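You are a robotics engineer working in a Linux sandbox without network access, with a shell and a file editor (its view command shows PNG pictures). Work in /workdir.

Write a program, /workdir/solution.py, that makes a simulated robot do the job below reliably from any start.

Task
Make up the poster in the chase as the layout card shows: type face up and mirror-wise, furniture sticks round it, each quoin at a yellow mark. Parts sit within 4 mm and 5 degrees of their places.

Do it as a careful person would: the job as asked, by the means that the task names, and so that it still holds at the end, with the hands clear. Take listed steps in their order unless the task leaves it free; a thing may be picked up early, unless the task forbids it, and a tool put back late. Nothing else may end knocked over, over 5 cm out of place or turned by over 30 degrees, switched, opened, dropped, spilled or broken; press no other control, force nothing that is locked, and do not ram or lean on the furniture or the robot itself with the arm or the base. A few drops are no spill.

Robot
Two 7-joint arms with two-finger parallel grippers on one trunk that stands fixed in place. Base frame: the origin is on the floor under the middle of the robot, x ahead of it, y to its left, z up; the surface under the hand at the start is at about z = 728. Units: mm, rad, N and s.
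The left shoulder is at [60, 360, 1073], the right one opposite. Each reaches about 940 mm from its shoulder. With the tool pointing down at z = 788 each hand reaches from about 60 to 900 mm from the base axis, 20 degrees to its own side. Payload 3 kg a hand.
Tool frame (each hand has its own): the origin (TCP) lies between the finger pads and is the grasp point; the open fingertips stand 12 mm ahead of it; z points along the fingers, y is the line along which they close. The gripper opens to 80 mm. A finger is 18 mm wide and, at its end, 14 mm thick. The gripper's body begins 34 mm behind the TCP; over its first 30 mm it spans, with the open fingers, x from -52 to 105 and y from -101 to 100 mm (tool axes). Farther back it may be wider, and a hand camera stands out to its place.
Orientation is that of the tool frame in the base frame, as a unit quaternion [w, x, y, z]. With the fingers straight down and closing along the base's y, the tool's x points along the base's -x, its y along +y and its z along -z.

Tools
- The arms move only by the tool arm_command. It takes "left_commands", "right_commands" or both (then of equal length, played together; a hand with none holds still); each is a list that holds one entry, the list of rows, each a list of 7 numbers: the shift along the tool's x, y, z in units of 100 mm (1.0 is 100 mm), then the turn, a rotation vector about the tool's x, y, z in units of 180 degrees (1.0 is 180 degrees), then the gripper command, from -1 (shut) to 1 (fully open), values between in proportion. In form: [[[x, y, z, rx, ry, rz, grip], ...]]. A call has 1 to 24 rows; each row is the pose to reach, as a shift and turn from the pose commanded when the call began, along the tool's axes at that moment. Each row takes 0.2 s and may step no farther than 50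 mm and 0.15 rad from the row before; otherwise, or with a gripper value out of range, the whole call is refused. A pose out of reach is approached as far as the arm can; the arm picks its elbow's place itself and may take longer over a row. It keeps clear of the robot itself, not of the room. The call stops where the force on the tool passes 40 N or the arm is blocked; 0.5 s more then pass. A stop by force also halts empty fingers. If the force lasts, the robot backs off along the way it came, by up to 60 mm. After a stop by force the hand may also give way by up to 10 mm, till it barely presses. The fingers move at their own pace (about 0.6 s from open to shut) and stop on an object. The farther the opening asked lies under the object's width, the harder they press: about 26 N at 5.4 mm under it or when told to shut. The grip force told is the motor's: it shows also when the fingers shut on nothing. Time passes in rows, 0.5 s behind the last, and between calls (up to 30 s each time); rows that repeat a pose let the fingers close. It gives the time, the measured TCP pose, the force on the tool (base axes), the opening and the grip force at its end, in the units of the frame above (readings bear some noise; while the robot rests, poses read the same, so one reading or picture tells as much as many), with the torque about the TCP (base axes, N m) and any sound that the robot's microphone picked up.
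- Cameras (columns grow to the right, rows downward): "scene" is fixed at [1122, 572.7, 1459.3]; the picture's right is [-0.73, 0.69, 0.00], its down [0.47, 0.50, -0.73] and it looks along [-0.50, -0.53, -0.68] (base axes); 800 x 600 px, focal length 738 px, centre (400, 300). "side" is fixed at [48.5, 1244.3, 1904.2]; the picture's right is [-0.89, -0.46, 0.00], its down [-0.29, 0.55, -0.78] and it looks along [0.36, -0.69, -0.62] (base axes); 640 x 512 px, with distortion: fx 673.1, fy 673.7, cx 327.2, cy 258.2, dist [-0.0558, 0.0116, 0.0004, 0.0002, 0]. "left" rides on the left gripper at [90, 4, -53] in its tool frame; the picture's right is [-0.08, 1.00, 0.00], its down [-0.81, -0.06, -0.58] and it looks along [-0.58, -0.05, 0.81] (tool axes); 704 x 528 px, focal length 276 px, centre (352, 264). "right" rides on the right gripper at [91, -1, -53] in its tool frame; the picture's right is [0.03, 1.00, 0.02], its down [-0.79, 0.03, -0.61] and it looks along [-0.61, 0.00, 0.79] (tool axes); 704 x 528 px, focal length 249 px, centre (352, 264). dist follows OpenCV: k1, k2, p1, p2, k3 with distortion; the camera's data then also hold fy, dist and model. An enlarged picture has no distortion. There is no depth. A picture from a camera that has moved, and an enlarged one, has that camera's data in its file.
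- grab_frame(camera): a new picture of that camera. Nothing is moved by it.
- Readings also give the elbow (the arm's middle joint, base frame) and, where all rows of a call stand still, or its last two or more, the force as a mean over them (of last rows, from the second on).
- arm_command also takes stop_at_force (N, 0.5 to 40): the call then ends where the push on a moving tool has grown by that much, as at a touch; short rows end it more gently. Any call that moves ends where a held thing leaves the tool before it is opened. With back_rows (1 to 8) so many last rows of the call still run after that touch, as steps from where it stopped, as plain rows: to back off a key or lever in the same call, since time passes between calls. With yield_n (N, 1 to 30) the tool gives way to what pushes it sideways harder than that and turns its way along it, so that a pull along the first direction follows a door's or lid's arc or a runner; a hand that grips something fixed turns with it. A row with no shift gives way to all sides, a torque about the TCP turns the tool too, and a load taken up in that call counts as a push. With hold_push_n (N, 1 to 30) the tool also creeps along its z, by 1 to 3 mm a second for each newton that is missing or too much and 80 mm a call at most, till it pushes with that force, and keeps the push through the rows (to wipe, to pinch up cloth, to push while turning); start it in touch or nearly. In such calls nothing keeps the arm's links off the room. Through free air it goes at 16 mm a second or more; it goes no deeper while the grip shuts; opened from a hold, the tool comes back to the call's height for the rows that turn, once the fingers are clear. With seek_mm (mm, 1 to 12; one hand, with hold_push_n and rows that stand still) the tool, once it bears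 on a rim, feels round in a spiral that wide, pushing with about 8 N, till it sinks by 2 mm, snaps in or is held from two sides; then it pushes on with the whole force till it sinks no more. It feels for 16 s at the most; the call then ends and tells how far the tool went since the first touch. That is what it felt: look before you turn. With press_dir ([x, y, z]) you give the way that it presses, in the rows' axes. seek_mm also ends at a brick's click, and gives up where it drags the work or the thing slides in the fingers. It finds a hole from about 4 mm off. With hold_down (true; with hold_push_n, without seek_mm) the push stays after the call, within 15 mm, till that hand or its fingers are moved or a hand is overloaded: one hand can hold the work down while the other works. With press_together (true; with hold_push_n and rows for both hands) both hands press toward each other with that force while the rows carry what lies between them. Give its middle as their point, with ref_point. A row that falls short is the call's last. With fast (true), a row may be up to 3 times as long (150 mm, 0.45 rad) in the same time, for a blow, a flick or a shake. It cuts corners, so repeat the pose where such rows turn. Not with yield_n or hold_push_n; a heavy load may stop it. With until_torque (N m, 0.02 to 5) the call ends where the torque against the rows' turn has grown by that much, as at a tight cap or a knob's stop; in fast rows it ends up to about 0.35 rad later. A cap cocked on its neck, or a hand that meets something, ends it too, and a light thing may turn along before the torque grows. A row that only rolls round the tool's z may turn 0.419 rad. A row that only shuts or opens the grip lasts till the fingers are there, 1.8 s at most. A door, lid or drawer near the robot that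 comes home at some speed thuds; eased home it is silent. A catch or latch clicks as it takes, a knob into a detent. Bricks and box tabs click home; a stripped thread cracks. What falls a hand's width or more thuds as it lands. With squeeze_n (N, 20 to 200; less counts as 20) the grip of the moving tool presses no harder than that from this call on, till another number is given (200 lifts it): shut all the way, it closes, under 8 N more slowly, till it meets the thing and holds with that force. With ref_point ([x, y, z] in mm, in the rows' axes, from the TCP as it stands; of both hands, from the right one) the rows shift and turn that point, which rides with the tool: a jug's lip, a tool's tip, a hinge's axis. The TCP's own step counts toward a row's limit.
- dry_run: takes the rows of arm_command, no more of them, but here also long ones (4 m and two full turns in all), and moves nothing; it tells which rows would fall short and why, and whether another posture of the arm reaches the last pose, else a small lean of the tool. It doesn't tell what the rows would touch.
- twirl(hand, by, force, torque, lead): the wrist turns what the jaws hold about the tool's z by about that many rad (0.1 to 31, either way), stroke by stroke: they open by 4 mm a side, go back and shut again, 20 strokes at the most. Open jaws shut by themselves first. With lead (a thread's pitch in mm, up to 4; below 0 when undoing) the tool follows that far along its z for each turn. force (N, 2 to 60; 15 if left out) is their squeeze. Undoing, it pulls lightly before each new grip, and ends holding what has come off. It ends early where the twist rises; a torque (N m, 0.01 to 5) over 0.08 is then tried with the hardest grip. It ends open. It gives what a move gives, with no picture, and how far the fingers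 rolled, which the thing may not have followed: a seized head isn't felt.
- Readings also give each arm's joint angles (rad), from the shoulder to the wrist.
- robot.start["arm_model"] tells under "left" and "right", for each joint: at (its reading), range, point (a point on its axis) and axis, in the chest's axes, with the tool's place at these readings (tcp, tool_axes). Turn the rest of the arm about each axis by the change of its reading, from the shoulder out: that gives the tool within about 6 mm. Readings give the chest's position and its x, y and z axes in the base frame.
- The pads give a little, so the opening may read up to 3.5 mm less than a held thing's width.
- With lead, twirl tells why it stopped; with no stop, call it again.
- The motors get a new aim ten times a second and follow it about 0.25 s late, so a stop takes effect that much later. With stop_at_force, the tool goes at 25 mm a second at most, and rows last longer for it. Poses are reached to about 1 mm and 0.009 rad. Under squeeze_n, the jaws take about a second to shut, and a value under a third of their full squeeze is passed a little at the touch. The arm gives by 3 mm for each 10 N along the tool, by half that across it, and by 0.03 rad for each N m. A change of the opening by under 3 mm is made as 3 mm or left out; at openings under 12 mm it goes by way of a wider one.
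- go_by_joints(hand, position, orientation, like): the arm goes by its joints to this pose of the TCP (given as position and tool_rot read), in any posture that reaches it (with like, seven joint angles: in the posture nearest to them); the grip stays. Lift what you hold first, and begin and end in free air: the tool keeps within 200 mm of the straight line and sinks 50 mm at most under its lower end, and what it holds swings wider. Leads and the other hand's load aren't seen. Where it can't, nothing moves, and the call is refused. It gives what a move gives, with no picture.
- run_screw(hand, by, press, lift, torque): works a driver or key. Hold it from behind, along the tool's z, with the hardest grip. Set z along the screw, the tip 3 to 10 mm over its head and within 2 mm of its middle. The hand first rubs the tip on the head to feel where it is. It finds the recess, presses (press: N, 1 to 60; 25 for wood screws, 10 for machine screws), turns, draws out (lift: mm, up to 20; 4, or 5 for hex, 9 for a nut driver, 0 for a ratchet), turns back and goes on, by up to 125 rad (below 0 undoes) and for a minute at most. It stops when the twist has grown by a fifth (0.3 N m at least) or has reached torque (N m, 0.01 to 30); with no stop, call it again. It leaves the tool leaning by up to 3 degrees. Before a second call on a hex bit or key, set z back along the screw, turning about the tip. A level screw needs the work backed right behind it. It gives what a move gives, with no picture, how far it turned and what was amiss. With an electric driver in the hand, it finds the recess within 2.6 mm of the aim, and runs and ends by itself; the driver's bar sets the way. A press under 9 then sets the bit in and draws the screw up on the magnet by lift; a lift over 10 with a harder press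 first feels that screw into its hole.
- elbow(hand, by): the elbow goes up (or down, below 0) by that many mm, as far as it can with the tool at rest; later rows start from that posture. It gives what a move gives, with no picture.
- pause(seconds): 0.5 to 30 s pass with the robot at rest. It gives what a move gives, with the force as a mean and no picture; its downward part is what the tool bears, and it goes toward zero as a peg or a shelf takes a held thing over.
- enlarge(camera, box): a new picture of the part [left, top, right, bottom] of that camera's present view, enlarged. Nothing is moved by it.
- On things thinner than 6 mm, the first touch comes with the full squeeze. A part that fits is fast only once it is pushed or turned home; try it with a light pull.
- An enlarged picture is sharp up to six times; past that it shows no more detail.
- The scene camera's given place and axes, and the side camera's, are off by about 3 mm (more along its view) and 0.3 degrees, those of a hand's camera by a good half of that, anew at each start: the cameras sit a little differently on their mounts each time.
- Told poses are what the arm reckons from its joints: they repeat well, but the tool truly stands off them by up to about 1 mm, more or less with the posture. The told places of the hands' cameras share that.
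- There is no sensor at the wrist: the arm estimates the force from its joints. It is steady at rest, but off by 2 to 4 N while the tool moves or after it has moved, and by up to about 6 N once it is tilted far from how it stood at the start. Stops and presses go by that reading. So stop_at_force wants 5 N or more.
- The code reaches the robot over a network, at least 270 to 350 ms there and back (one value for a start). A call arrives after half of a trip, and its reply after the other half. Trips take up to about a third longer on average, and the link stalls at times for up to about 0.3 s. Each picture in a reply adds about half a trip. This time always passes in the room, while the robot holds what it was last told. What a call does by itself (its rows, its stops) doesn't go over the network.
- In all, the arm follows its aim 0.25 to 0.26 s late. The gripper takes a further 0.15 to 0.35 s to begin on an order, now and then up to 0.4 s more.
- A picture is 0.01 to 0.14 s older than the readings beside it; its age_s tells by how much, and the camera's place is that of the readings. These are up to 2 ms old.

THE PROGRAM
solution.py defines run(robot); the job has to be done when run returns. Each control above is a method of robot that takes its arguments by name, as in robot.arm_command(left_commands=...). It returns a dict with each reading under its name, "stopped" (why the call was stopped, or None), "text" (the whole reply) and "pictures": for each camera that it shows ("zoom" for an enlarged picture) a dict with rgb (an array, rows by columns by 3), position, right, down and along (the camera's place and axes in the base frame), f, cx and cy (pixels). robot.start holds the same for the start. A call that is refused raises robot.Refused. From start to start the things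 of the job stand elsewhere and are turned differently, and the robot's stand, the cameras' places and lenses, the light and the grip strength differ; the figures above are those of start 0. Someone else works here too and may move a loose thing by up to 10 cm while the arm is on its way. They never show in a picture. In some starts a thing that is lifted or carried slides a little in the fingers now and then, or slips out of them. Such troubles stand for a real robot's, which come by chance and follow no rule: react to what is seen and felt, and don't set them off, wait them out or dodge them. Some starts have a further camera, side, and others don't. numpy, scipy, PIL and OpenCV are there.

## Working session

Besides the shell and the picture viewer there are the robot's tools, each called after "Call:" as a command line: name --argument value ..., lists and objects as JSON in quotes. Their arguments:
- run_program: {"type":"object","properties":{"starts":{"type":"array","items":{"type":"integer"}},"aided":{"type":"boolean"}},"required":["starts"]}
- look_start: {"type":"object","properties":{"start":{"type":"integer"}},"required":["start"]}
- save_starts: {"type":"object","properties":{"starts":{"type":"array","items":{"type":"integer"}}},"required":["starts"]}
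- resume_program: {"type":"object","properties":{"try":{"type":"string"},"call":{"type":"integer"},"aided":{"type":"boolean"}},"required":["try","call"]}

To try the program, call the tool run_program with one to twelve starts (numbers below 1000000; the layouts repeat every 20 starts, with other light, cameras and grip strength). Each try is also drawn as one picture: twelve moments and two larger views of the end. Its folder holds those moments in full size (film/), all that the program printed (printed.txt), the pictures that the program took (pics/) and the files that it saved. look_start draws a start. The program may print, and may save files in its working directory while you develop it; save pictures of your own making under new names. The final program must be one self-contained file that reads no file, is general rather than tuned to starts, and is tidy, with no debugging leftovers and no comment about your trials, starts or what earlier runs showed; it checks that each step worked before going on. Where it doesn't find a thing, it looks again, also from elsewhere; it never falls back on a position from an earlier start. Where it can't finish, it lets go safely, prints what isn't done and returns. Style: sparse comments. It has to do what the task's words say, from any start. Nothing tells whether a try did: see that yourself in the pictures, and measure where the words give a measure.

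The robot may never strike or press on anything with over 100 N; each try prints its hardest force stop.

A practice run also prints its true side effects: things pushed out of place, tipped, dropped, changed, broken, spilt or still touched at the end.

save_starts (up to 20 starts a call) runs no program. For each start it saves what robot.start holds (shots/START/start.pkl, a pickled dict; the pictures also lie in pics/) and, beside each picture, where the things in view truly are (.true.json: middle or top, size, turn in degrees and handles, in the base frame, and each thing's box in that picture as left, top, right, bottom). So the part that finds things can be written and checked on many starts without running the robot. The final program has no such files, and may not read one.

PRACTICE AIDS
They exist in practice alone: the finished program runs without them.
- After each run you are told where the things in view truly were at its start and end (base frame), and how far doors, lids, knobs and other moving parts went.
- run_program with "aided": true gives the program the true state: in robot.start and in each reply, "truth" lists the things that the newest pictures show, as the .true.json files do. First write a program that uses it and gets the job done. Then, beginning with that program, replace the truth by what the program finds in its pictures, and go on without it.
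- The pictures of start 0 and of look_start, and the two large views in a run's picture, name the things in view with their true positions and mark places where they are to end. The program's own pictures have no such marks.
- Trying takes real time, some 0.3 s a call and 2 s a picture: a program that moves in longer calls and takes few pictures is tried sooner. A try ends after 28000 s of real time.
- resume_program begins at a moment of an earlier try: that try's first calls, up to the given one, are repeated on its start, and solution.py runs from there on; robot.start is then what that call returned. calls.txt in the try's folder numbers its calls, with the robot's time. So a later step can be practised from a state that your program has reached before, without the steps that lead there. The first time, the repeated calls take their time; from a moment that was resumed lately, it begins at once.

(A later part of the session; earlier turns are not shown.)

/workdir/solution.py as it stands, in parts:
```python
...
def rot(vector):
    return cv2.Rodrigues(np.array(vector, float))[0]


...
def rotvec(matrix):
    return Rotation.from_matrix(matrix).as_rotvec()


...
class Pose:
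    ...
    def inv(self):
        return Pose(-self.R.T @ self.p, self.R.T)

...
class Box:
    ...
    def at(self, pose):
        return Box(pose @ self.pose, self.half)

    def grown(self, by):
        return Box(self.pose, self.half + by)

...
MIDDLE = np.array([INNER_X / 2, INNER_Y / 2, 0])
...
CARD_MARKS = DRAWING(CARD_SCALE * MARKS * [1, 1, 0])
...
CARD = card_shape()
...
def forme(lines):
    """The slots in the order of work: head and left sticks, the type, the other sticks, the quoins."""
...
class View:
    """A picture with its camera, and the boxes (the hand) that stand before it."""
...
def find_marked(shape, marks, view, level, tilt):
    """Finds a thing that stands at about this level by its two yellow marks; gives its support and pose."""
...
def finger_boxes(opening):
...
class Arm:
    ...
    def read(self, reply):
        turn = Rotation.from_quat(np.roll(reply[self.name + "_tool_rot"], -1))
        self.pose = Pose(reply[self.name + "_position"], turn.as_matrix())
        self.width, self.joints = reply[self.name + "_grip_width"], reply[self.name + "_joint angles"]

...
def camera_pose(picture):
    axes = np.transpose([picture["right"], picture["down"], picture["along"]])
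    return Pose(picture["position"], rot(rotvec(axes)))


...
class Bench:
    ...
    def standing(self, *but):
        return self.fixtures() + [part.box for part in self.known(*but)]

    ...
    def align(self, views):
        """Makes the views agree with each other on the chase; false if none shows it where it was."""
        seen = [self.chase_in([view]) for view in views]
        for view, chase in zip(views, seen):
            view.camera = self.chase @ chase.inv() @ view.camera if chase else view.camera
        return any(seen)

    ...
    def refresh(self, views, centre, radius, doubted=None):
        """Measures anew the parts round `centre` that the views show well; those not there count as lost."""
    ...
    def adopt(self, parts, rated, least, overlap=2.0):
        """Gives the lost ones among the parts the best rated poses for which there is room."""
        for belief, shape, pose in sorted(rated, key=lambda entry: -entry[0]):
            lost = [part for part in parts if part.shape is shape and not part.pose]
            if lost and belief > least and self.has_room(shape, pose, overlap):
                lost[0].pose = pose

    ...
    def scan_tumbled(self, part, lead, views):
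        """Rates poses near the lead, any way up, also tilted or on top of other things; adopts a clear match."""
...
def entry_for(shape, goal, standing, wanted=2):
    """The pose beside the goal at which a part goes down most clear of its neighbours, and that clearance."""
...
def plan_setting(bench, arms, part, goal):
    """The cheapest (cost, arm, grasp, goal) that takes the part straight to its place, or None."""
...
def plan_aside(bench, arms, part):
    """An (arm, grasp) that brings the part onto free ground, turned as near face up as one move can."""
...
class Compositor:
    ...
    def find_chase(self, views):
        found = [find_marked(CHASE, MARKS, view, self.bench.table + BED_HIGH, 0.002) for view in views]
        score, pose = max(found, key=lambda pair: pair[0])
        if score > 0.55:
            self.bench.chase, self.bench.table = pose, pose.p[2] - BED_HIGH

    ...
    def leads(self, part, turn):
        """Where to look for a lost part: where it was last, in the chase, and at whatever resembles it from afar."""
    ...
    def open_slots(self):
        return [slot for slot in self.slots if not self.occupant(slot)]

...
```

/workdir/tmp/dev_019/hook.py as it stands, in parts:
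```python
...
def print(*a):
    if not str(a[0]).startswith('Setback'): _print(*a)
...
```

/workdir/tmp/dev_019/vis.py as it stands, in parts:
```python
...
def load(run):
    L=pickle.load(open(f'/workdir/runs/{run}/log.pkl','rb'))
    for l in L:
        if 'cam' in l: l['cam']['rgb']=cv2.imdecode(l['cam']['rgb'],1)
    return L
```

View /workdir/tmp/fin_038.png

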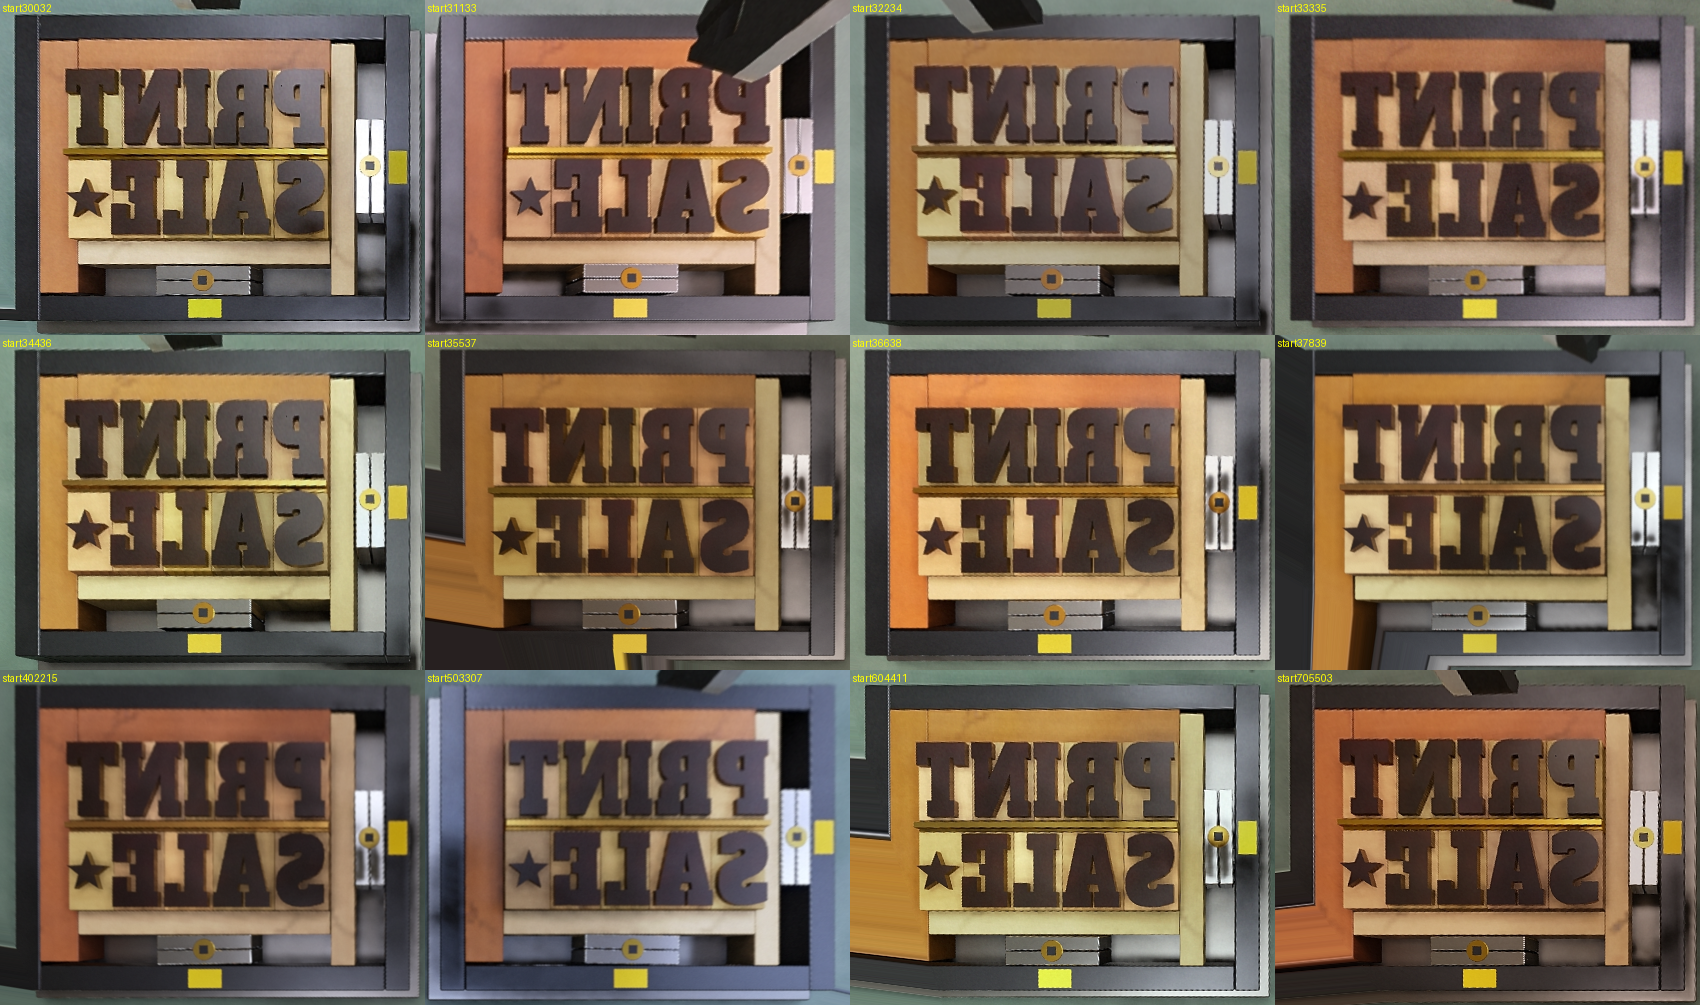

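View /workdir/runs/038_start37839/film.png

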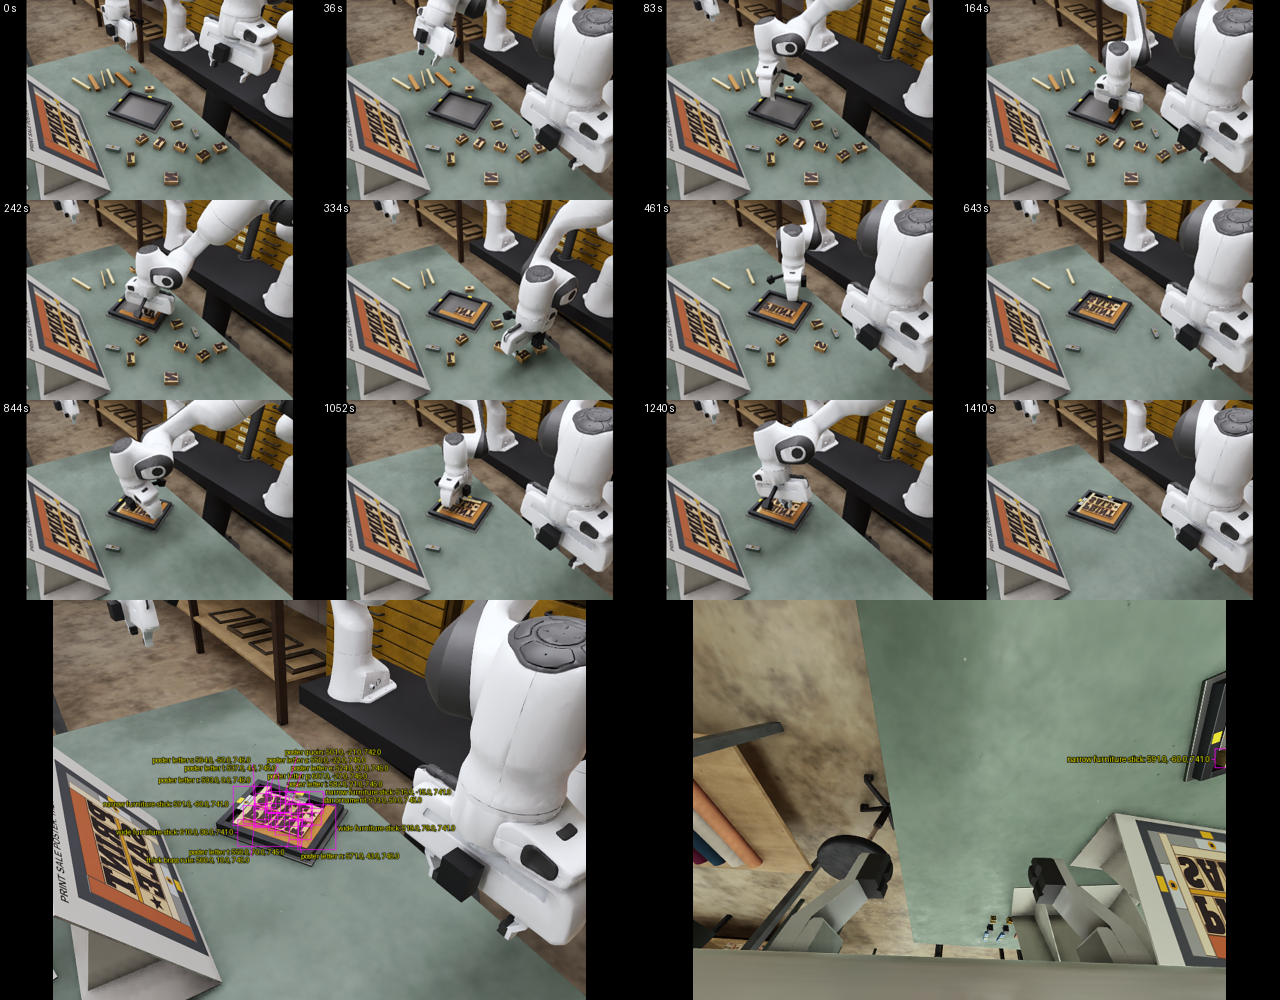

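```bash
cd /workdir && cat tmp/mont.py; ls runs/038_start37839/pics/*.png | wc -l; cut -c1-110 runs/038_start37839/calls.txt | sed -n '1,5p'; grep -n -i enlarge runs/038_start37839/calls.txt | cut -c1-60 | tr '\n' ';' | cut -c1-6000
```

```text
import sys,glob
from PIL import Image, ImageDraw
tiles=[]
for a in sys.argv[2:]:
    r,lo,hi=a.split(':'); fs=sorted(glob.glob('runs/'+r+'/pics/*_zoom.png'))
    for i in list(range(len(fs)))[int(lo):int(hi) if hi else None]:
        im=Image.open(fs[i]).convert('RGB'); W=int(sys.argv[1]); im.thumbnail((W,W*3//4))
        t=Image.new('RGB',(W,W*3//4)); t.paste(im); ImageDraw.Draw(t).text((3,2),r[9:]+' #%d '%i+fs[i][-12:-9],fill=(255,255,0)); tiles.append(t)
w,h=tiles[0].size; c=1700//w; M=Image.new('RGB',(c*w,-(-len(tiles)//c)*h))
for i,t in enumerate(tiles): M.paste(t,(i%c*w,i//c*h))
M.save('tmp/mont.png')
146
1 2.5 s arm_command
2 5.7 s arm_command
3 8.1 s arm_command
4 8.4 s enlarge
5 11.0 s arm_command
4:4 8.4 s enlarge;6:6 11.3 s enlarge;8:8 14.6 s enlarge;10:10 17.5 s enlarge;13:13 23.6 s enlarge;15:15 26.5 s enlarge;17:17 29.8 s enlarge;19:19 32.7 s enlarge;21:21 36.3 s enlarge;22:22 36.8 s enlarge;24:24 40.6 s enlarge;26:26 44.9 s enlarge;28:28 49.1 s enlarge;36:36 79.1 s enlarge;38:38 83.5 s enlarge;40:40 87.8 s enlarge;48:48 143.2 s enlarge;55:55 159.3 s enlarge;63:63 171.3 s enlarge;65:65 178.1 s enlarge;72:72 194.2 s enlarge;81:81 208.9 s enlarge;84:84 218.7 s enlarge;92:92 235.6 s enlarge;101:101 250.6 s enlarge;103:103 254.9 s enlarge;110:110 268.8 s enlarge;119:119 284.4 s enlarge;122:122 294.0 s enlarge;129:129 308.3 s enlarge;138:138 323.8 s enlarge;141:141 334.2 s enlarge;148:148 349.4 s enlarge;157:157 365.2 s enlarge;159:159 370.1 s enlarge;166:166 385.0 s enlarge;175:175 400.3 s enlarge;178:178 410.1 s enlarge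;185:185 425.3 s enlarge;194:194 440.5 s enlarge;196:196 445.9 s enlarge;204:204 464.3 s enlarge;213:213 480.4 s enlarge;217:217 494.6 s enlarge;225:225 511.0 s enlarge;234:234 525.8 s enlarge;236:236 531.0 s enlarge;243:243 544.9 s enlarge;252:252 559.9 s enlarge;254:254 568.4 s enlarge;261:261 583.2 s enlarge;270:270 598.5 s enlarge;272:272 604.9 s enlarge;279:279 619.1 s enlarge;288:288 633.9 s enlarge;291:291 647.0 s enlarge;298:298 662.6 s enlarge;307:307 678.6 s enlarge;309:309 684.8 s enlarge;316:316 700.3 s enlarge;324:324 714.7 s enlarge;327:327 723.5 s enlarge;334:334 738.9 s enlarge;341:341 748.8 s enlarge;344:344 756.7 s enlarge;346:346 759.4 s enlarge;348:348 762.1 s enlarge;350:350 794.7 s enlarge;352:352 797.4 s enlarge;354:354 800.1 s enlarge;361:361 823.6 s enlarge;363:363 828.3 s enlarge;365:365 831.0 s enlarge;367:367 833.6 s enlarge;369:369 844.6 s enlarge;371:371 847.4 s enlarge;373:373 850.0 s enlarge;380:380 868.6 s enlarge;382:382 873.3 s enlarge;384:384 876.0 s enlarge;386:386 878.7 s enlarge;393:393 897.7 s enlarge;395:395 902.8 s enlarge;397:397 905.5 s enlarge;399:399 908.2 s enlarge;406:406 927.3 s enlarge;408:408 932.6 s enlarge;410:410 935.3 s enlarge;412:412 938.0 s enlarge;419:419 957.5 s enlarge;421:421 962.5 s enlarge;423:423 965.2 s enlarge;425:425 968.0 s enlarge;432:432 987.5 s enlarge;434:434 992.7 s enlarge;436:436 995.3 s enlarge;438:438 998.0 s enlarge;446:446 1023.0 s enlarge;448:448 1029.3 s enlarge;450:450 1032.0 s enlarge;452:452 1034.7 s enlarge;459:459 1055.6 s enlarge;461:461 1061.9 s enlarge;463:463 1064.6 s enlarge;465:465 1067.3 s enlarge;474:474 1096.5 s enlarge;477:477 1107.2 s enlarge;479:479 1109.8 s enlarge;481:481 1112.5 s enlarge;489:489 1136.9 s enlarge;492:492 1147.7 s enlarge;494:494 1150.3 s enlarge;496:496 1153.0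 s enlarge;504:504 1177.4 s enlarge;507:507 1187.7 s enlarge;509:509 1190.4 s enlarge;511:511 1193.1 s enlarge;519:519 1217.2 s enlarge;521:521 1220.6 s enlarge;523:523 1223.3 s enlarge;525:525 1226.0 s enlarge;534:534 1254.3 s enlarge;537:537 1265.1 s enlarge;539:539 1267.8 s enlarge;541:541 1270.5 s enlarge;549:549 1294.7 s enlarge;551:551 1298.0 s enlarge;553:553 1300.8 s enlarge;555:555 1303.4 s enlarge;558:558 1315.5 s enlarge;565:565 1327.8 s enlarge;574:574 1341.2 s enlarge;576:576 1345.8 s enlarge;579:579 1351.5 s enlarge;581:581 1354.2 s enlarge;583:583 1356.9 s enlarge;585:585 1364.3 s enlarge;592:592 1379.8 s enlarge;599:599 1389.0 s enlarge;602:602 1396.5 s enlarge;604:604 1399.2 s enlarge;606:606 1401.9 s enlarge;
```

```bash
cd /workdir && python3 tmp/mont.py 420 038_start37839:60:80
```

```text
(no output)
```

View /workdir/tmp/mont.png

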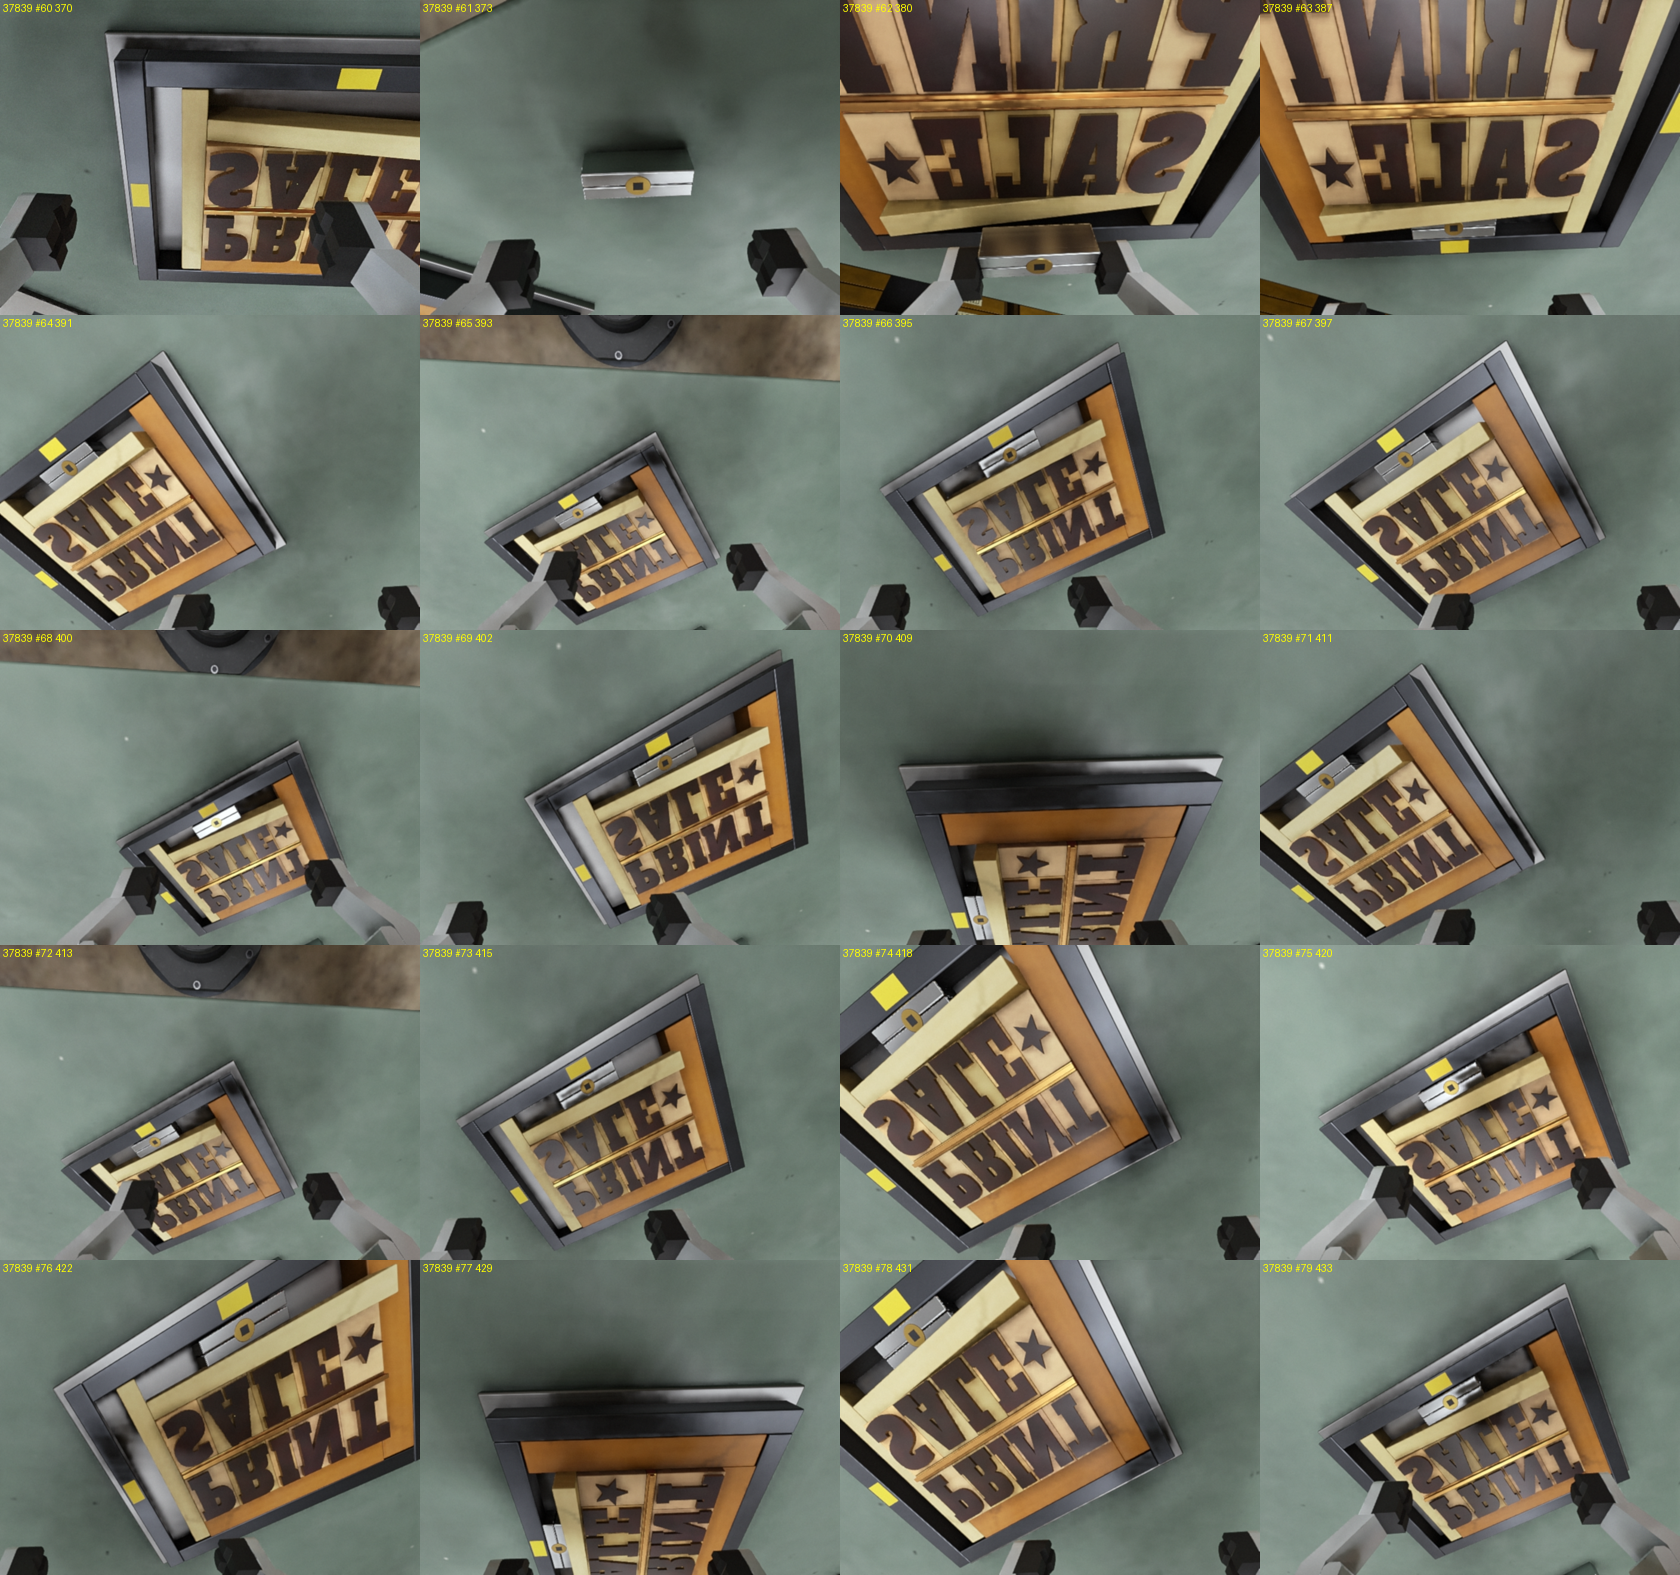

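```bash
cd /workdir && python3 tmp/mont.py 560 038_start37839:55:61 && cp tmp/mont.png tmp/mont_a.png && python3 tmp/mont.py 340 038_start37839:81:82 038_start37839:85:86 038_start37839:89:90 038_start37839:93:94 038_start37839:97:98 038_start37839:101:102 038_start37839:105:106 038_start37839:109:110 038_start37839:113:114 038_start37839:116:118 038_start37839:120:122 038_start37839:124:127 038_start37839:128:130 038_start37839:131:133 038_start37839:136:140
```

```text
(no output)
```

View /workdir/tmp/mont_a.png

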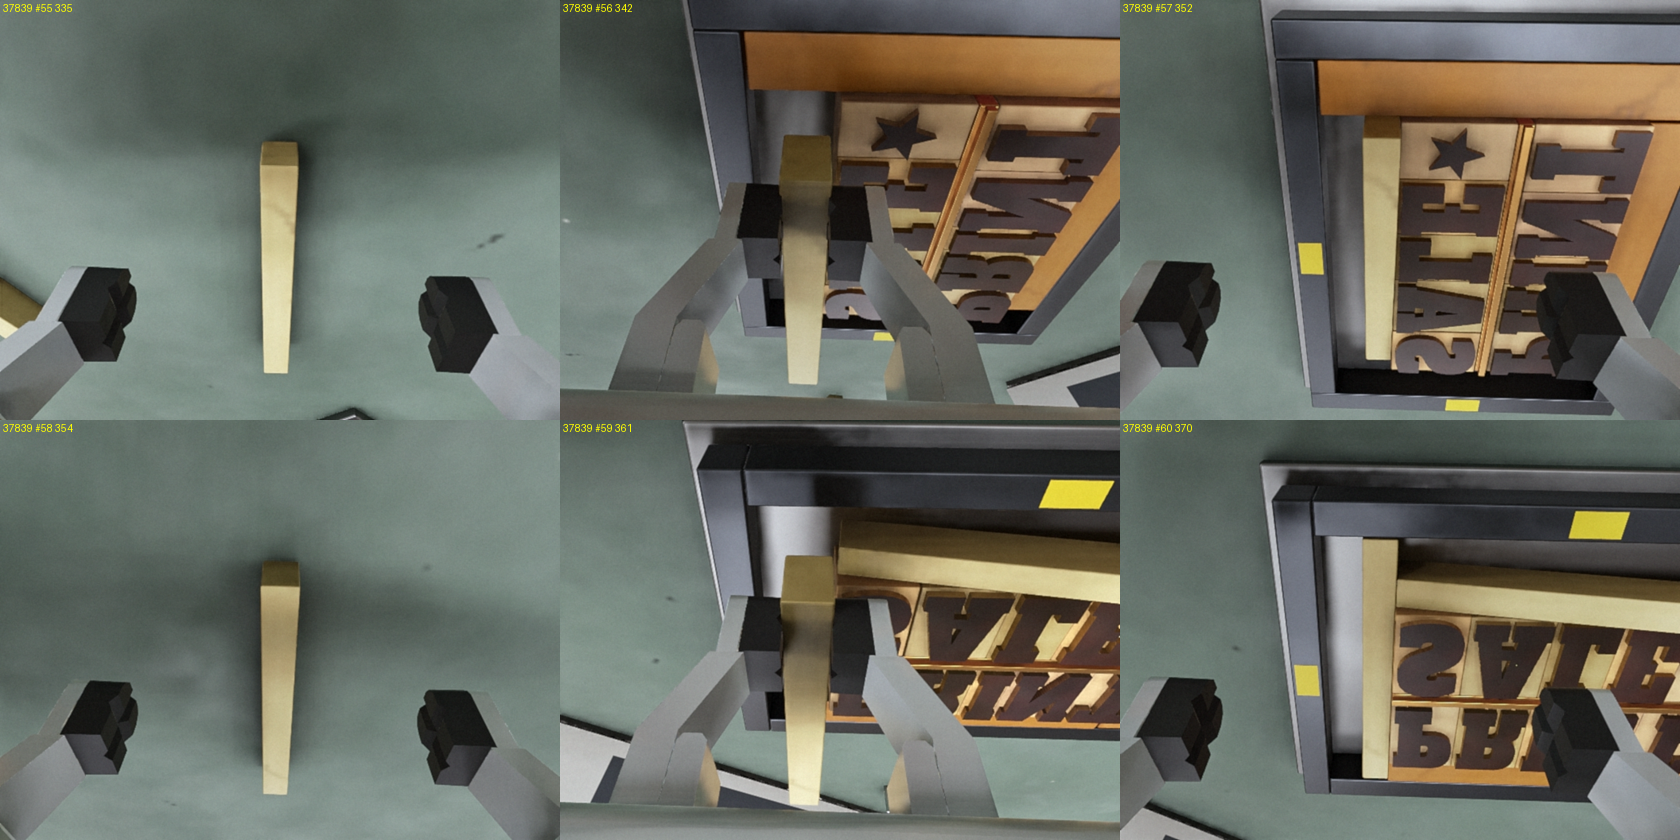

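View /workdir/tmp/mont.png

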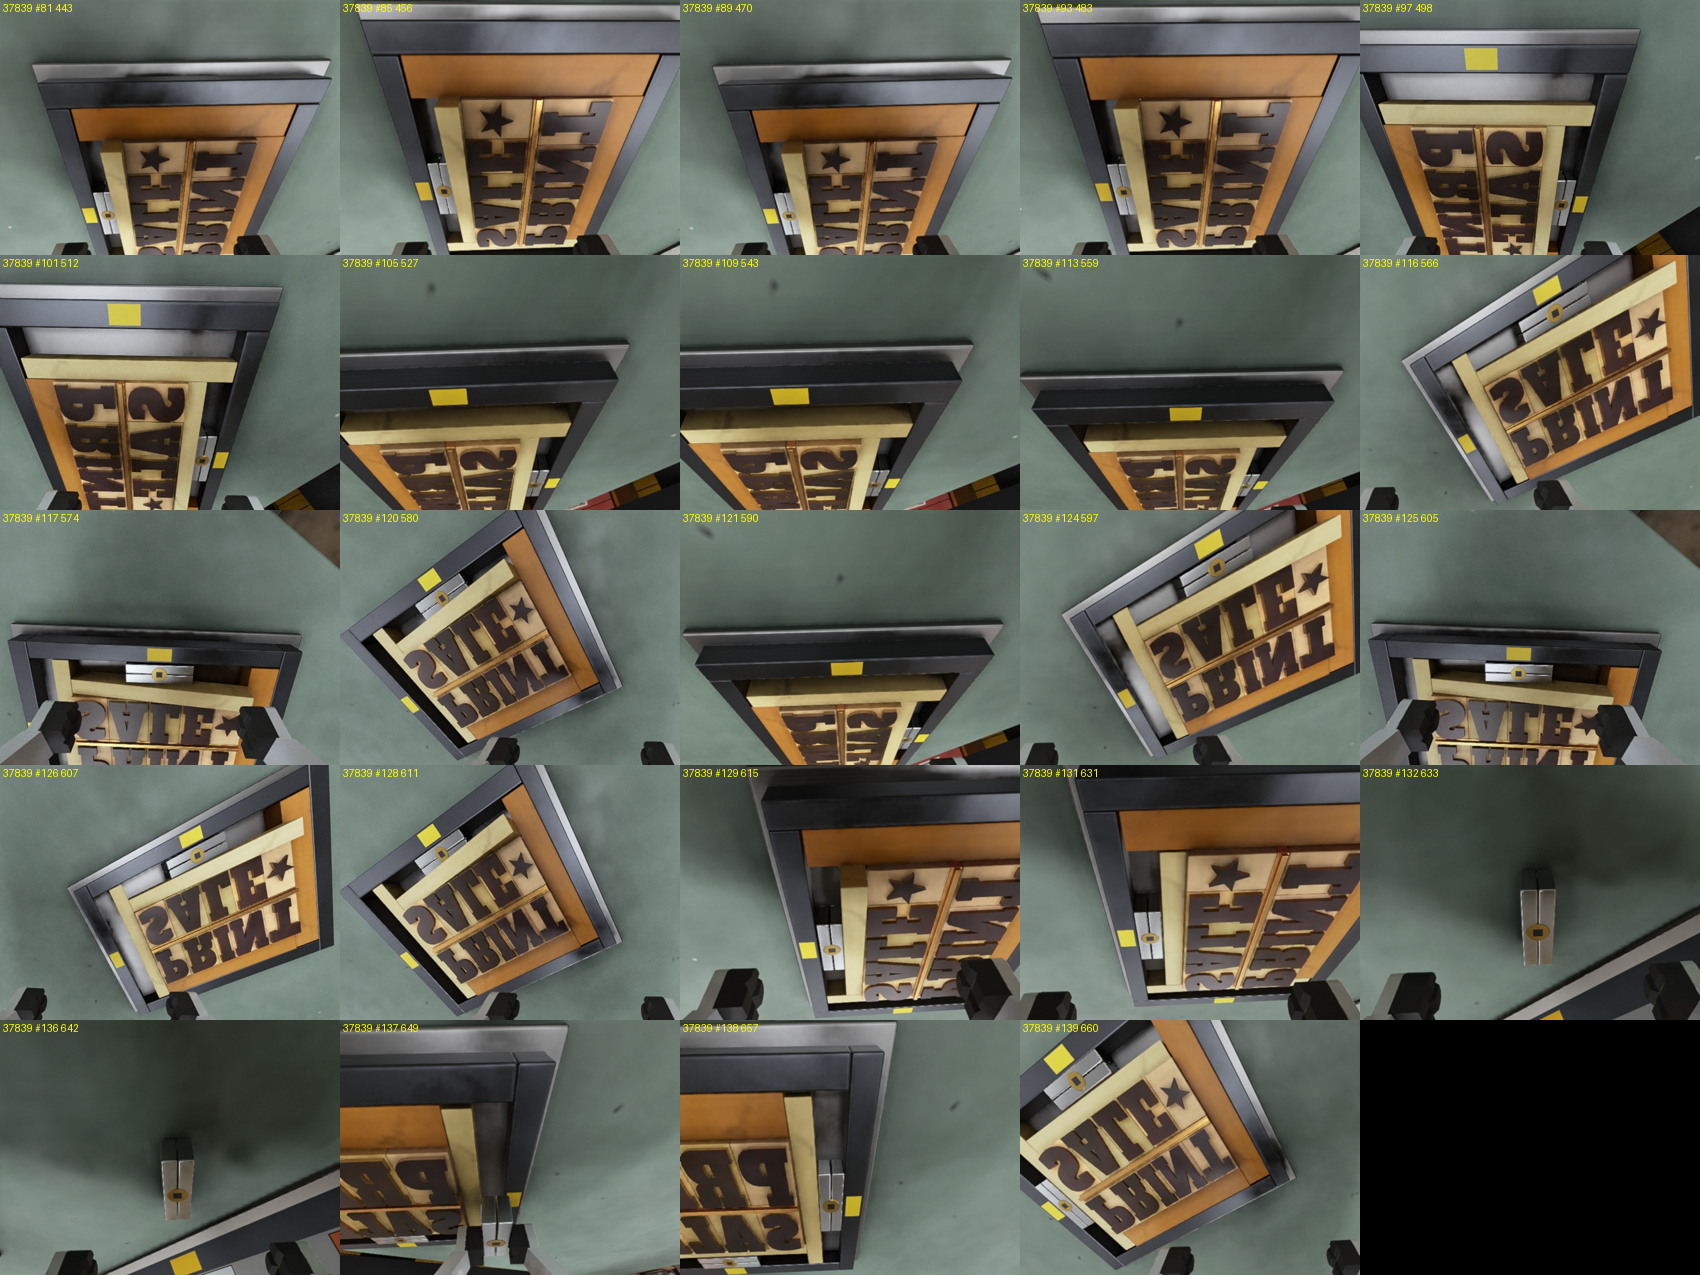

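```bash
cd /workdir && cat dev/ed.py dev/build.py dev/hook.py && cat dev/ds.py | head -60 && cat dev/x_quoins2.py
```

```text
def sub(f,a,b):
    f=f if '/' in f else __import__('glob').glob(f'/workdir/dev/{f}_*.py')[0]
    s=open(f).read(); assert s.count(a)==1,(f,a,s.count(a)); open(f,'w').write(s.replace(a,b))
def between(f,a,b,new):
    f=f if '/' in f else __import__('glob').glob(f'/workdir/dev/{f}_*.py')[0]
    s=open(f).read(); assert s.count(a)==1,(f,a,s.count(a)); i=s.index(a); j=s.index(b,i+1); open(f,'w').write(s[:i]+new+s[j:])
import sys,glob
src=''.join(open(f).read() for f in sorted(glob.glob('/workdir/dev/p[0-9]_*.py')))
if 'final' in sys.argv: src=''.join(l for l in src.splitlines(True) if not l.rstrip().endswith('#DBG'))
else: src+=open('/workdir/dev/hook.py').read()+''.join(open(f).read() for f in sys.argv[1:])
open('/workdir/solution.py','w').write(src); compile(src,'s','exec'); print(len(src.splitlines()),'lines')


# ======== development hook
import pickle as _pickle, traceback as _tb
np.set_printoptions(precision=2, suppress=True, linewidth=200)
_CALLS, _LINES, _MOST = [], [], 900
_print = print
def print(*a):
    if not str(a[0]).startswith('Setback'): _print(*a)
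def LOG(*a, level=1):
    _LINES.append((level, len(_CALLS) - 1, ' '.join(str(x) for x in a)))
def _strip(r):
    r = dict(r); r['pictures'] = {k: {a: b for a, b in p.items() if a != 'rgb'} for k, p in r.get('pictures', {}).items()}
    return r
class _Rec:
    def __init__(s, robot):
        s._r, s.start, s.Refused = robot, robot.start, robot.Refused
        _CALLS.append(('start', {}, _strip(robot.start)))
    def __getattr__(s, name):
        def call(**kw):
            if len(_CALLS) > _MOST: raise KeyboardInterrupt('too many calls')
            try: r = getattr(s._r, name)(**kw)
            except s.Refused as e:
                _CALLS.append((name, kw, str(e))); LOG('REFUSED', e); raise
            _CALLS.append((name, kw, _strip(r))); r = dict(r); r.pop('truth', None)
            return r
        return call
_run = run
_JOB = []
_init = Compositor.__init__
def _keep(self, robot):
    _init(self, robot); _JOB.append(self)
Compositor.__init__ = _keep
def run(robot):
    rec = _Rec(robot)
    try: _run(rec)
    except (Exception, KeyboardInterrupt): LOG('CRASH', _tb.format_exc()); print('CRASH')
    finally:
        b = _JOB[0].bench
        if 'truth' in robot.start and len(_CALLS) < _MOST: rec.grab_frame(camera='scene')
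        end = dict(chase=b.chase and (b.chase.p, b.chase.R), parts=[(p.shape.kind, p.pose and (p.pose.p, p.pose.R)) for p in b.parts])
        _pickle.dump((_CALLS, _LINES, end), open('log.pkl', 'wb'))
import sys,os; sys.path.insert(0,'/workdir/dev'); sys.path.insert(0,'/workdir/tmp')
from vis import sheet, load
import glob, pickle, time
def LOG(*a,level=1): print(*a)
for f in sorted(glob.glob('/workdir/dev/p[0-9]_*.py')): exec(compile(open(f).read(),f,'exec'))
np.set_printoptions(precision=2,suppress=True,linewidth=200)
from truth import truth
def kind(n):
    for k in ('wide','narrow','rule','quoin','star'):
        if k in n: return k
    return n[-1].upper()
def mkview(l,fix=None):
    c=l['cam']; tool=Pose(l['p'],l['R']); cam=Pose(c['position'],np.array([c['right'],c['down'],c['along']]).T)
    if fix is not None:
        cam=cam.moved(tool.R@fix[:3]+fix[6:9],tool.R@fix[3:6]); tool=tool.moved(fix[6:9])
    v=View(c['rgb'],cam,c['f'],[c['cx']-.5,c['cy']-.5],[b.grown(1).at(tool) for b in finger_boxes(l['width'])+PALM]); v.tool=tool
    return v
def tpose(t,z0=None):
    s=SHAPES[kind(t['name'])]
    return Pose([*t['centre'][:2],t['centre'][2] if z0 is None else z0+s.size[2]/2],rot_z(np.radians(t['yaw'])))
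def draw(v,items,scale=1,screens=(),gamma=.7):
    im=cv2.resize((255*(v.rgb/255.)**gamma).astype(np.uint8),None,fx=scale,fy=scale,interpolation=cv2.INTER_CUBIC)
    for s,p in items:
        pts,ways,off,clear,pitch,sh=match_edges(s,p,v,1.0,screens)
        ok=clear*np.clip(2-np.abs(off)/np.hypot(.45,.6*pitch),0,1)
        for q,o in zip(v.project(pts),ok): cv2.circle(im,tuple(int(x) for x in ((q+.5)*scale-.5)*16),20,(0,255,255) if o>.5 else (255,0,0),-1,cv2.LINE_AA,4)
    return im
RUNS=[0,1,2,3,4,5,6,7,9,10,11,12]
def calls(run):
    d=f'/workdir/runs/{run}'; C,L,end=pickle.load(open(d+'/log.pkl','rb'))
    files=sorted((f for f in glob.glob(d+'/pics/*.png') if '/000_' not in f),key=lambda f:int(os.path.basename(f).split('_')[0]))
    need=[(n,k,p) for n,c in enumerate(C) if n and isinstance(c[2],dict) for k,p in c[2]['pictures'].items()]
    for (n,k,p),f in zip(need[::-1],files[::-1]): p['file']=f
    for k,p in C[0][2]['pictures'].items(): p['file']=d+f'/pics/000_{k}.png'
    return C,L,end
def pic(C,n):
    p=list(C[n][2]['pictures'].values())[0]; return np.ascontiguousarray(cv2.imread(p['file'])[:,:,::-1])
class Done(BaseException): pass
class Replay:
    class Refused(Exception): pass
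    def __init__(s,run,until=1e9):
        s.C,s.L,s.end=calls(run); s.n=0; s.until=until; s.start=s.get(0)
    def get(s,n):
        r=dict(s.C[n][2]); r['pictures']={k:dict(p,rgb=np.ascontiguousarray(cv2.imread(p['file'])[:,:,::-1])) for k,p in r['pictures'].items()}; return r
    def __getattr__(s,name):
        def call(**kw):
            if s.n>=min(s.until,len(s.C)-1): raise Done('end')
            s.n+=1; c=s.C[s.n]
            if c[0]!=name or set(c[1])!=set(kw): raise Done(f'diverged at {s.n}: {name} vs {c[0]}')
            if isinstance(c[2],str): raise s.Refused(c[2])
            return s.get(s.n)
        return call
def replay(run,until=1e9,verbose=0,own=True):
    """runs the try's own solution.py (own) or the present parts; gives job, views by call number, namespace"""
    ns={}
    src=open(f'/workdir/runs/{run}/solution.py').read().split('# ======== development hook')[0] if own else ''.join(open(f).read() for f in sorted(glob.glob('/workdir/dev/p[0-9]_*.py')))
    exec(compile(src,'sol','exec'),ns); R=Replay(run,until); views={}
    ns['LOG']=lambda *a,level=1: level<=verbose and print(R.n,*a)
    look=ns['Arm'].look
    def keep(self,*a,**k): v=look(self,*a,**k); views[R.n]=v; [views.pop(m) for m in list(views) if m<R.n-40]; v.hand=self.name; v.truth=R.C[R.n][2].get('truth'); return v

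_chores=Compositor.chores; _done=[]
def sabotage(s):
    _done.append(1); b=s.bench; rng=np.random.default_rng(int(b.table*100))
    qs=[p for p in b.parts if p.shape.kind=='quoin']; Q=SHAPES['quoin']
    def turn(q,target):
        Q.uprightness=lambda up:max((t@up)@target for t in Q.symmetries)
        try: arm,g=plan_aside(b,s.arms,q); s.pick(arm,q,g); s.lay_aside(arm)
        finally: del Q.uprightness
    def put(q,slot,drop):
        goal=b.chase@slot.packed@Pose(rng.choice([0,15,-15,35,-35])*X,with_on_top(np.round(q.pose.R[2])))
        _,arm,g,goal=plan_setting(b,s.arms,q,goal); s.pick(arm,q,g)
        if not drop: s.set_down(arm,goal); return q.pose and q.lose()
        tool=(goal@arm.hold.inv()).moved([*rng.normal(0,12,2),rng.uniform(45,70)],[*rng.normal(0,.15,2),rng.normal(0,.3)])
        s.travel(arm,tool); arm.grip(80); arm.unload(); arm.go(arm.aim.moved(40*Z))
    def do(f,q,*a):
        if not q.pose and not any(x.load for x in s.arms): s.tries[s.hunt,q]=1; s.hunt(q)
        if q.pose and not any(x.load for x in s.arms) and not s.attempt(f,q,*a): s.recover()
    modes=[rng.choice(['side','side','bottom','dropside','drop']) for q in qs]; LOG('SABOTAGE',modes)
    for q,m in zip(qs,modes):
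        if m!='drop': do(turn,q,Y)
        if m=='bottom': do(turn,q,-Z)
    for q,m,slot in zip(qs,modes,s.slots[-2:]): do(put,q,slot,'drop' in m)
    LOG('SABOTAGED')
Compositor.sabotage=sabotage
def _ch(s):
    for c in _chores(s):
        if not _done and c[1]==s.fill and c[2].shape.kind=='quoin': yield 1,s.sabotage
        yield c
Compositor.chores=_ch
```

```bash
cd /workdir && cat > tmp/r1.py <<'EOF'
import sys,glob,json,pickle
exec(open('solution.py').read())
from PIL import Image
d='runs/038_start37839'
fs=sorted(glob.glob(d+'/pics/*_zoom.png'))
mount=Pose([90,0,-53],rot(rotvec(np.transpose([[0,1,0],[-.8,0,-.6],[-.6,0,.8]]))))
def V(i,w=80):
    f=fs[i]; j=json.load(open(f[:-4]+'.json')); rgb=np.array(Image.open(f).convert('RGB'))
    cam=camera_pose(j); tool=cam@mount.inv()
    return View(rgb,cam,j['f'],[j['cx']-.5,j['cy']-.5],[b.grown(3).at(tool) for b in finger_boxes(w)])
S=forme([['T','N','I','R','P'],['star','E','L','A','S']])
class R: start=pickle.load(open('shots/19/start.pkl','rb'))
def setup(n=16):
    c=Compositor(R); b=c.bench; c.slots=S
    vs=[V(i) for i in (64,65,66)]
    b.table=727; c.find_chase(vs)
    b.card=find_marked(CARD,CARD_MARKS,V(8),b.table,.01)[1]
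    b.ground=cv2.convexHull(np.array([[420,-330],[740,-380],[740,360],[430,370]],np.float32))
    P={}
    for s in S[:n]:
        p=next(p for p in b.parts if p.shape is s.shape and not p.pose); p.pose=b.chase@s.packed; P[s.name]=p
    return c,b,P
def show(b,p):
    if not p: return None
    l=b.chase.inv()@p
    return np.round(l.p-S[13].packed.p,1),np.round(l.R[2],2)
if __name__=='__main__':
    c,b,P=setup(); foot=P['foot stick']
    for i in (64,67,71,74,78,82,86,90,94,98,102,106,110,114,118,122,126):
        vs=[V(k) for k in range(i,i+3)]; b.align(vs)
        if foot.pose: b.refresh(vs,b.chase(MIDDLE),130); what='inspect'
        else:
            r=b.scan_tumbled(foot,foot.leads[0],vs); b.adopt([foot],r,.66,2.5); what='hunt %.2f'%max(e[0] for e in r); b.refresh(vs,foot.leads[0].p,110)
        print(i,what,show(b,foot.pose),[s.name for s in c.open_slots()])
        if foot.pose:
            ps=plan_setting(b,c.arms,foot,b.chase@S[13].packed); pa=plan_aside(b,c.arms,foot)
            print('   setting',ps and (round(ps[0],1),ps[1].name,ps[2].tool.p.round(1)),'aside',pa and (pa[0].name,pa[1].tool.p.round(1),pa[1].cost), 'entry',round(entry_for(foot.shape,b.chase@S[13].packed,b.standing(foot))[1],2))
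EOF
time python3 tmp/r1.py
```

```text
64 inspect None ['foot stick', 'right quoin']
67 hunt 0.83 (array([-1.3, -0.8,  8.5]), array([-0.1 ,  0.01,  1.  ])) ['foot stick', 'right quoin']
   setting (np.float64(27.9), 'right', array([-55. ,   0. ,  15.7])) aside ('right', array([-55. ,   0. ,  15.7]), np.float64(12.74745729572465)) entry 0.0
71 inspect (array([-1.3, -0.5,  8.2]), array([-0.1 ,  0.01,  0.99])) ['foot stick', 'right quoin']
   setting (np.float64(48.0), 'left', array([-57.4,   0. ,  15.5])) aside ('left', array([-57.4,   0. ,  15.5]), np.float64(17.74745729572465)) entry -0.09
74 inspect (array([-1.4, -0.6,  8.2]), array([-0.1 ,  0.01,  0.99])) ['foot stick', 'right quoin']
   setting (np.float64(48.4), 'left', array([-57.4,   0. ,  15.5])) aside ('left', array([-57.4,   0. ,  15.5]), np.float64(17.74745729572465)) entry -0.03
78 inspect (array([-1.3, -0.6,  7.8]), array([-0.11,  0.01,  0.99])) ['foot stick', 'right quoin']
   setting (np.float64(48.5), 'left', array([-57.4,   0. ,  15.5])) aside ('left', array([-57.4,   0. ,  15.5]), np.float64(17.74745729572465)) entry -0.03
82 inspect (array([-1.2, -0.6,  7.8]), array([-0.11,  0.01,  0.99])) ['foot stick', 'right quoin']
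   setting (np.float64(48.6), 'left', array([-57.4,   0. ,  15.5])) aside ('left', array([-57.4,   0. ,  15.5]), np.float64(17.74745729572465)) entry -0.03
86 inspect (array([-1.3, -0.6,  7.7]), array([-0.11,  0.01,  0.99])) ['foot stick', 'right quoin']
   setting (np.float64(48.4), 'left', array([-57.4,   0. ,  15.5])) aside ('left', array([-57.4,   0. ,  15.5]), np.float64(17.74745729572465)) entry -0.01
90 inspect (array([-1.2, -0.6,  7.7]), array([-0.11,  0.01,  0.99])) ['foot stick', 'right quoin']
   setting None aside ('left', array([-57.4,   0. ,  13. ]), np.float64(34.542191279220155)) entry -0.01
94 inspect (array([-1.1, -0.6,  7.7]), array([-0.11,  0.01,  0.99])) ['foot stick', 'right quoin']
   setting None aside ('left', array([-57.4,   0. ,  13. ]), np.float64(34.542191279220155)) entry -0.01
98 inspect (array([ 0.4, -0.7,  8.1]), array([-0.11,  0.01,  0.99])) ['foot stick', 'right quoin']
   setting None aside None entry -0.26
102 inspect (array([ 0.5, -0.7,  8. ]), array([-0.11,  0.01,  0.99])) ['foot stick', 'right quoin']
   setting (np.float64(47.9), 'left', array([-57.4,   0. ,  15.5])) aside ('left', array([-57.4,   0. ,  15.5]), np.float64(17.74745729572465)) entry -0.08
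106 inspect (array([-1. , -0.6,  7.7]), array([-0.11,  0.01,  0.99])) ['foot stick', 'right quoin']
   setting None aside ('left', array([-57.4,   0. ,  13. ]), np.float64(34.542191279220155)) entry -0.06
110 inspect (array([-1. , -0.6,  7.6]), array([-0.11,  0.01,  0.99])) ['foot stick', 'right quoin']
   setting None aside None entry -0.01
114 inspect (array([-1. , -0.6,  7.6]), array([-0.11,  0.01,  0.99])) ['foot stick', 'right quoin']
   setting None aside None entry 0.0
118 inspect (array([ 0.5, -0.8,  8.4]), array([-0.11,  0.01,  0.99])) ['foot stick', 'right quoin']
   setting None aside None entry -0.06
122 inspect (array([-1.3, -0.6,  7.8]), array([-0.11,  0.01,  0.99])) ['foot stick', 'right quoin']
   setting (np.float64(48.5), 'left', array([-57.4,   0. ,  15.5])) aside ('left', array([-57.4,   0. ,  15.5]), np.float64(17.74745729572465)) entry -0.03
126 inspect (array([ 0.1, -0.7,  8.4]), array([-0.11,  0.01,  0.99])) ['foot stick', 'right quoin']
   setting None aside None entry -0.2
real	1m35.232s
user	1m35.012s
sys	0m0.216s
```

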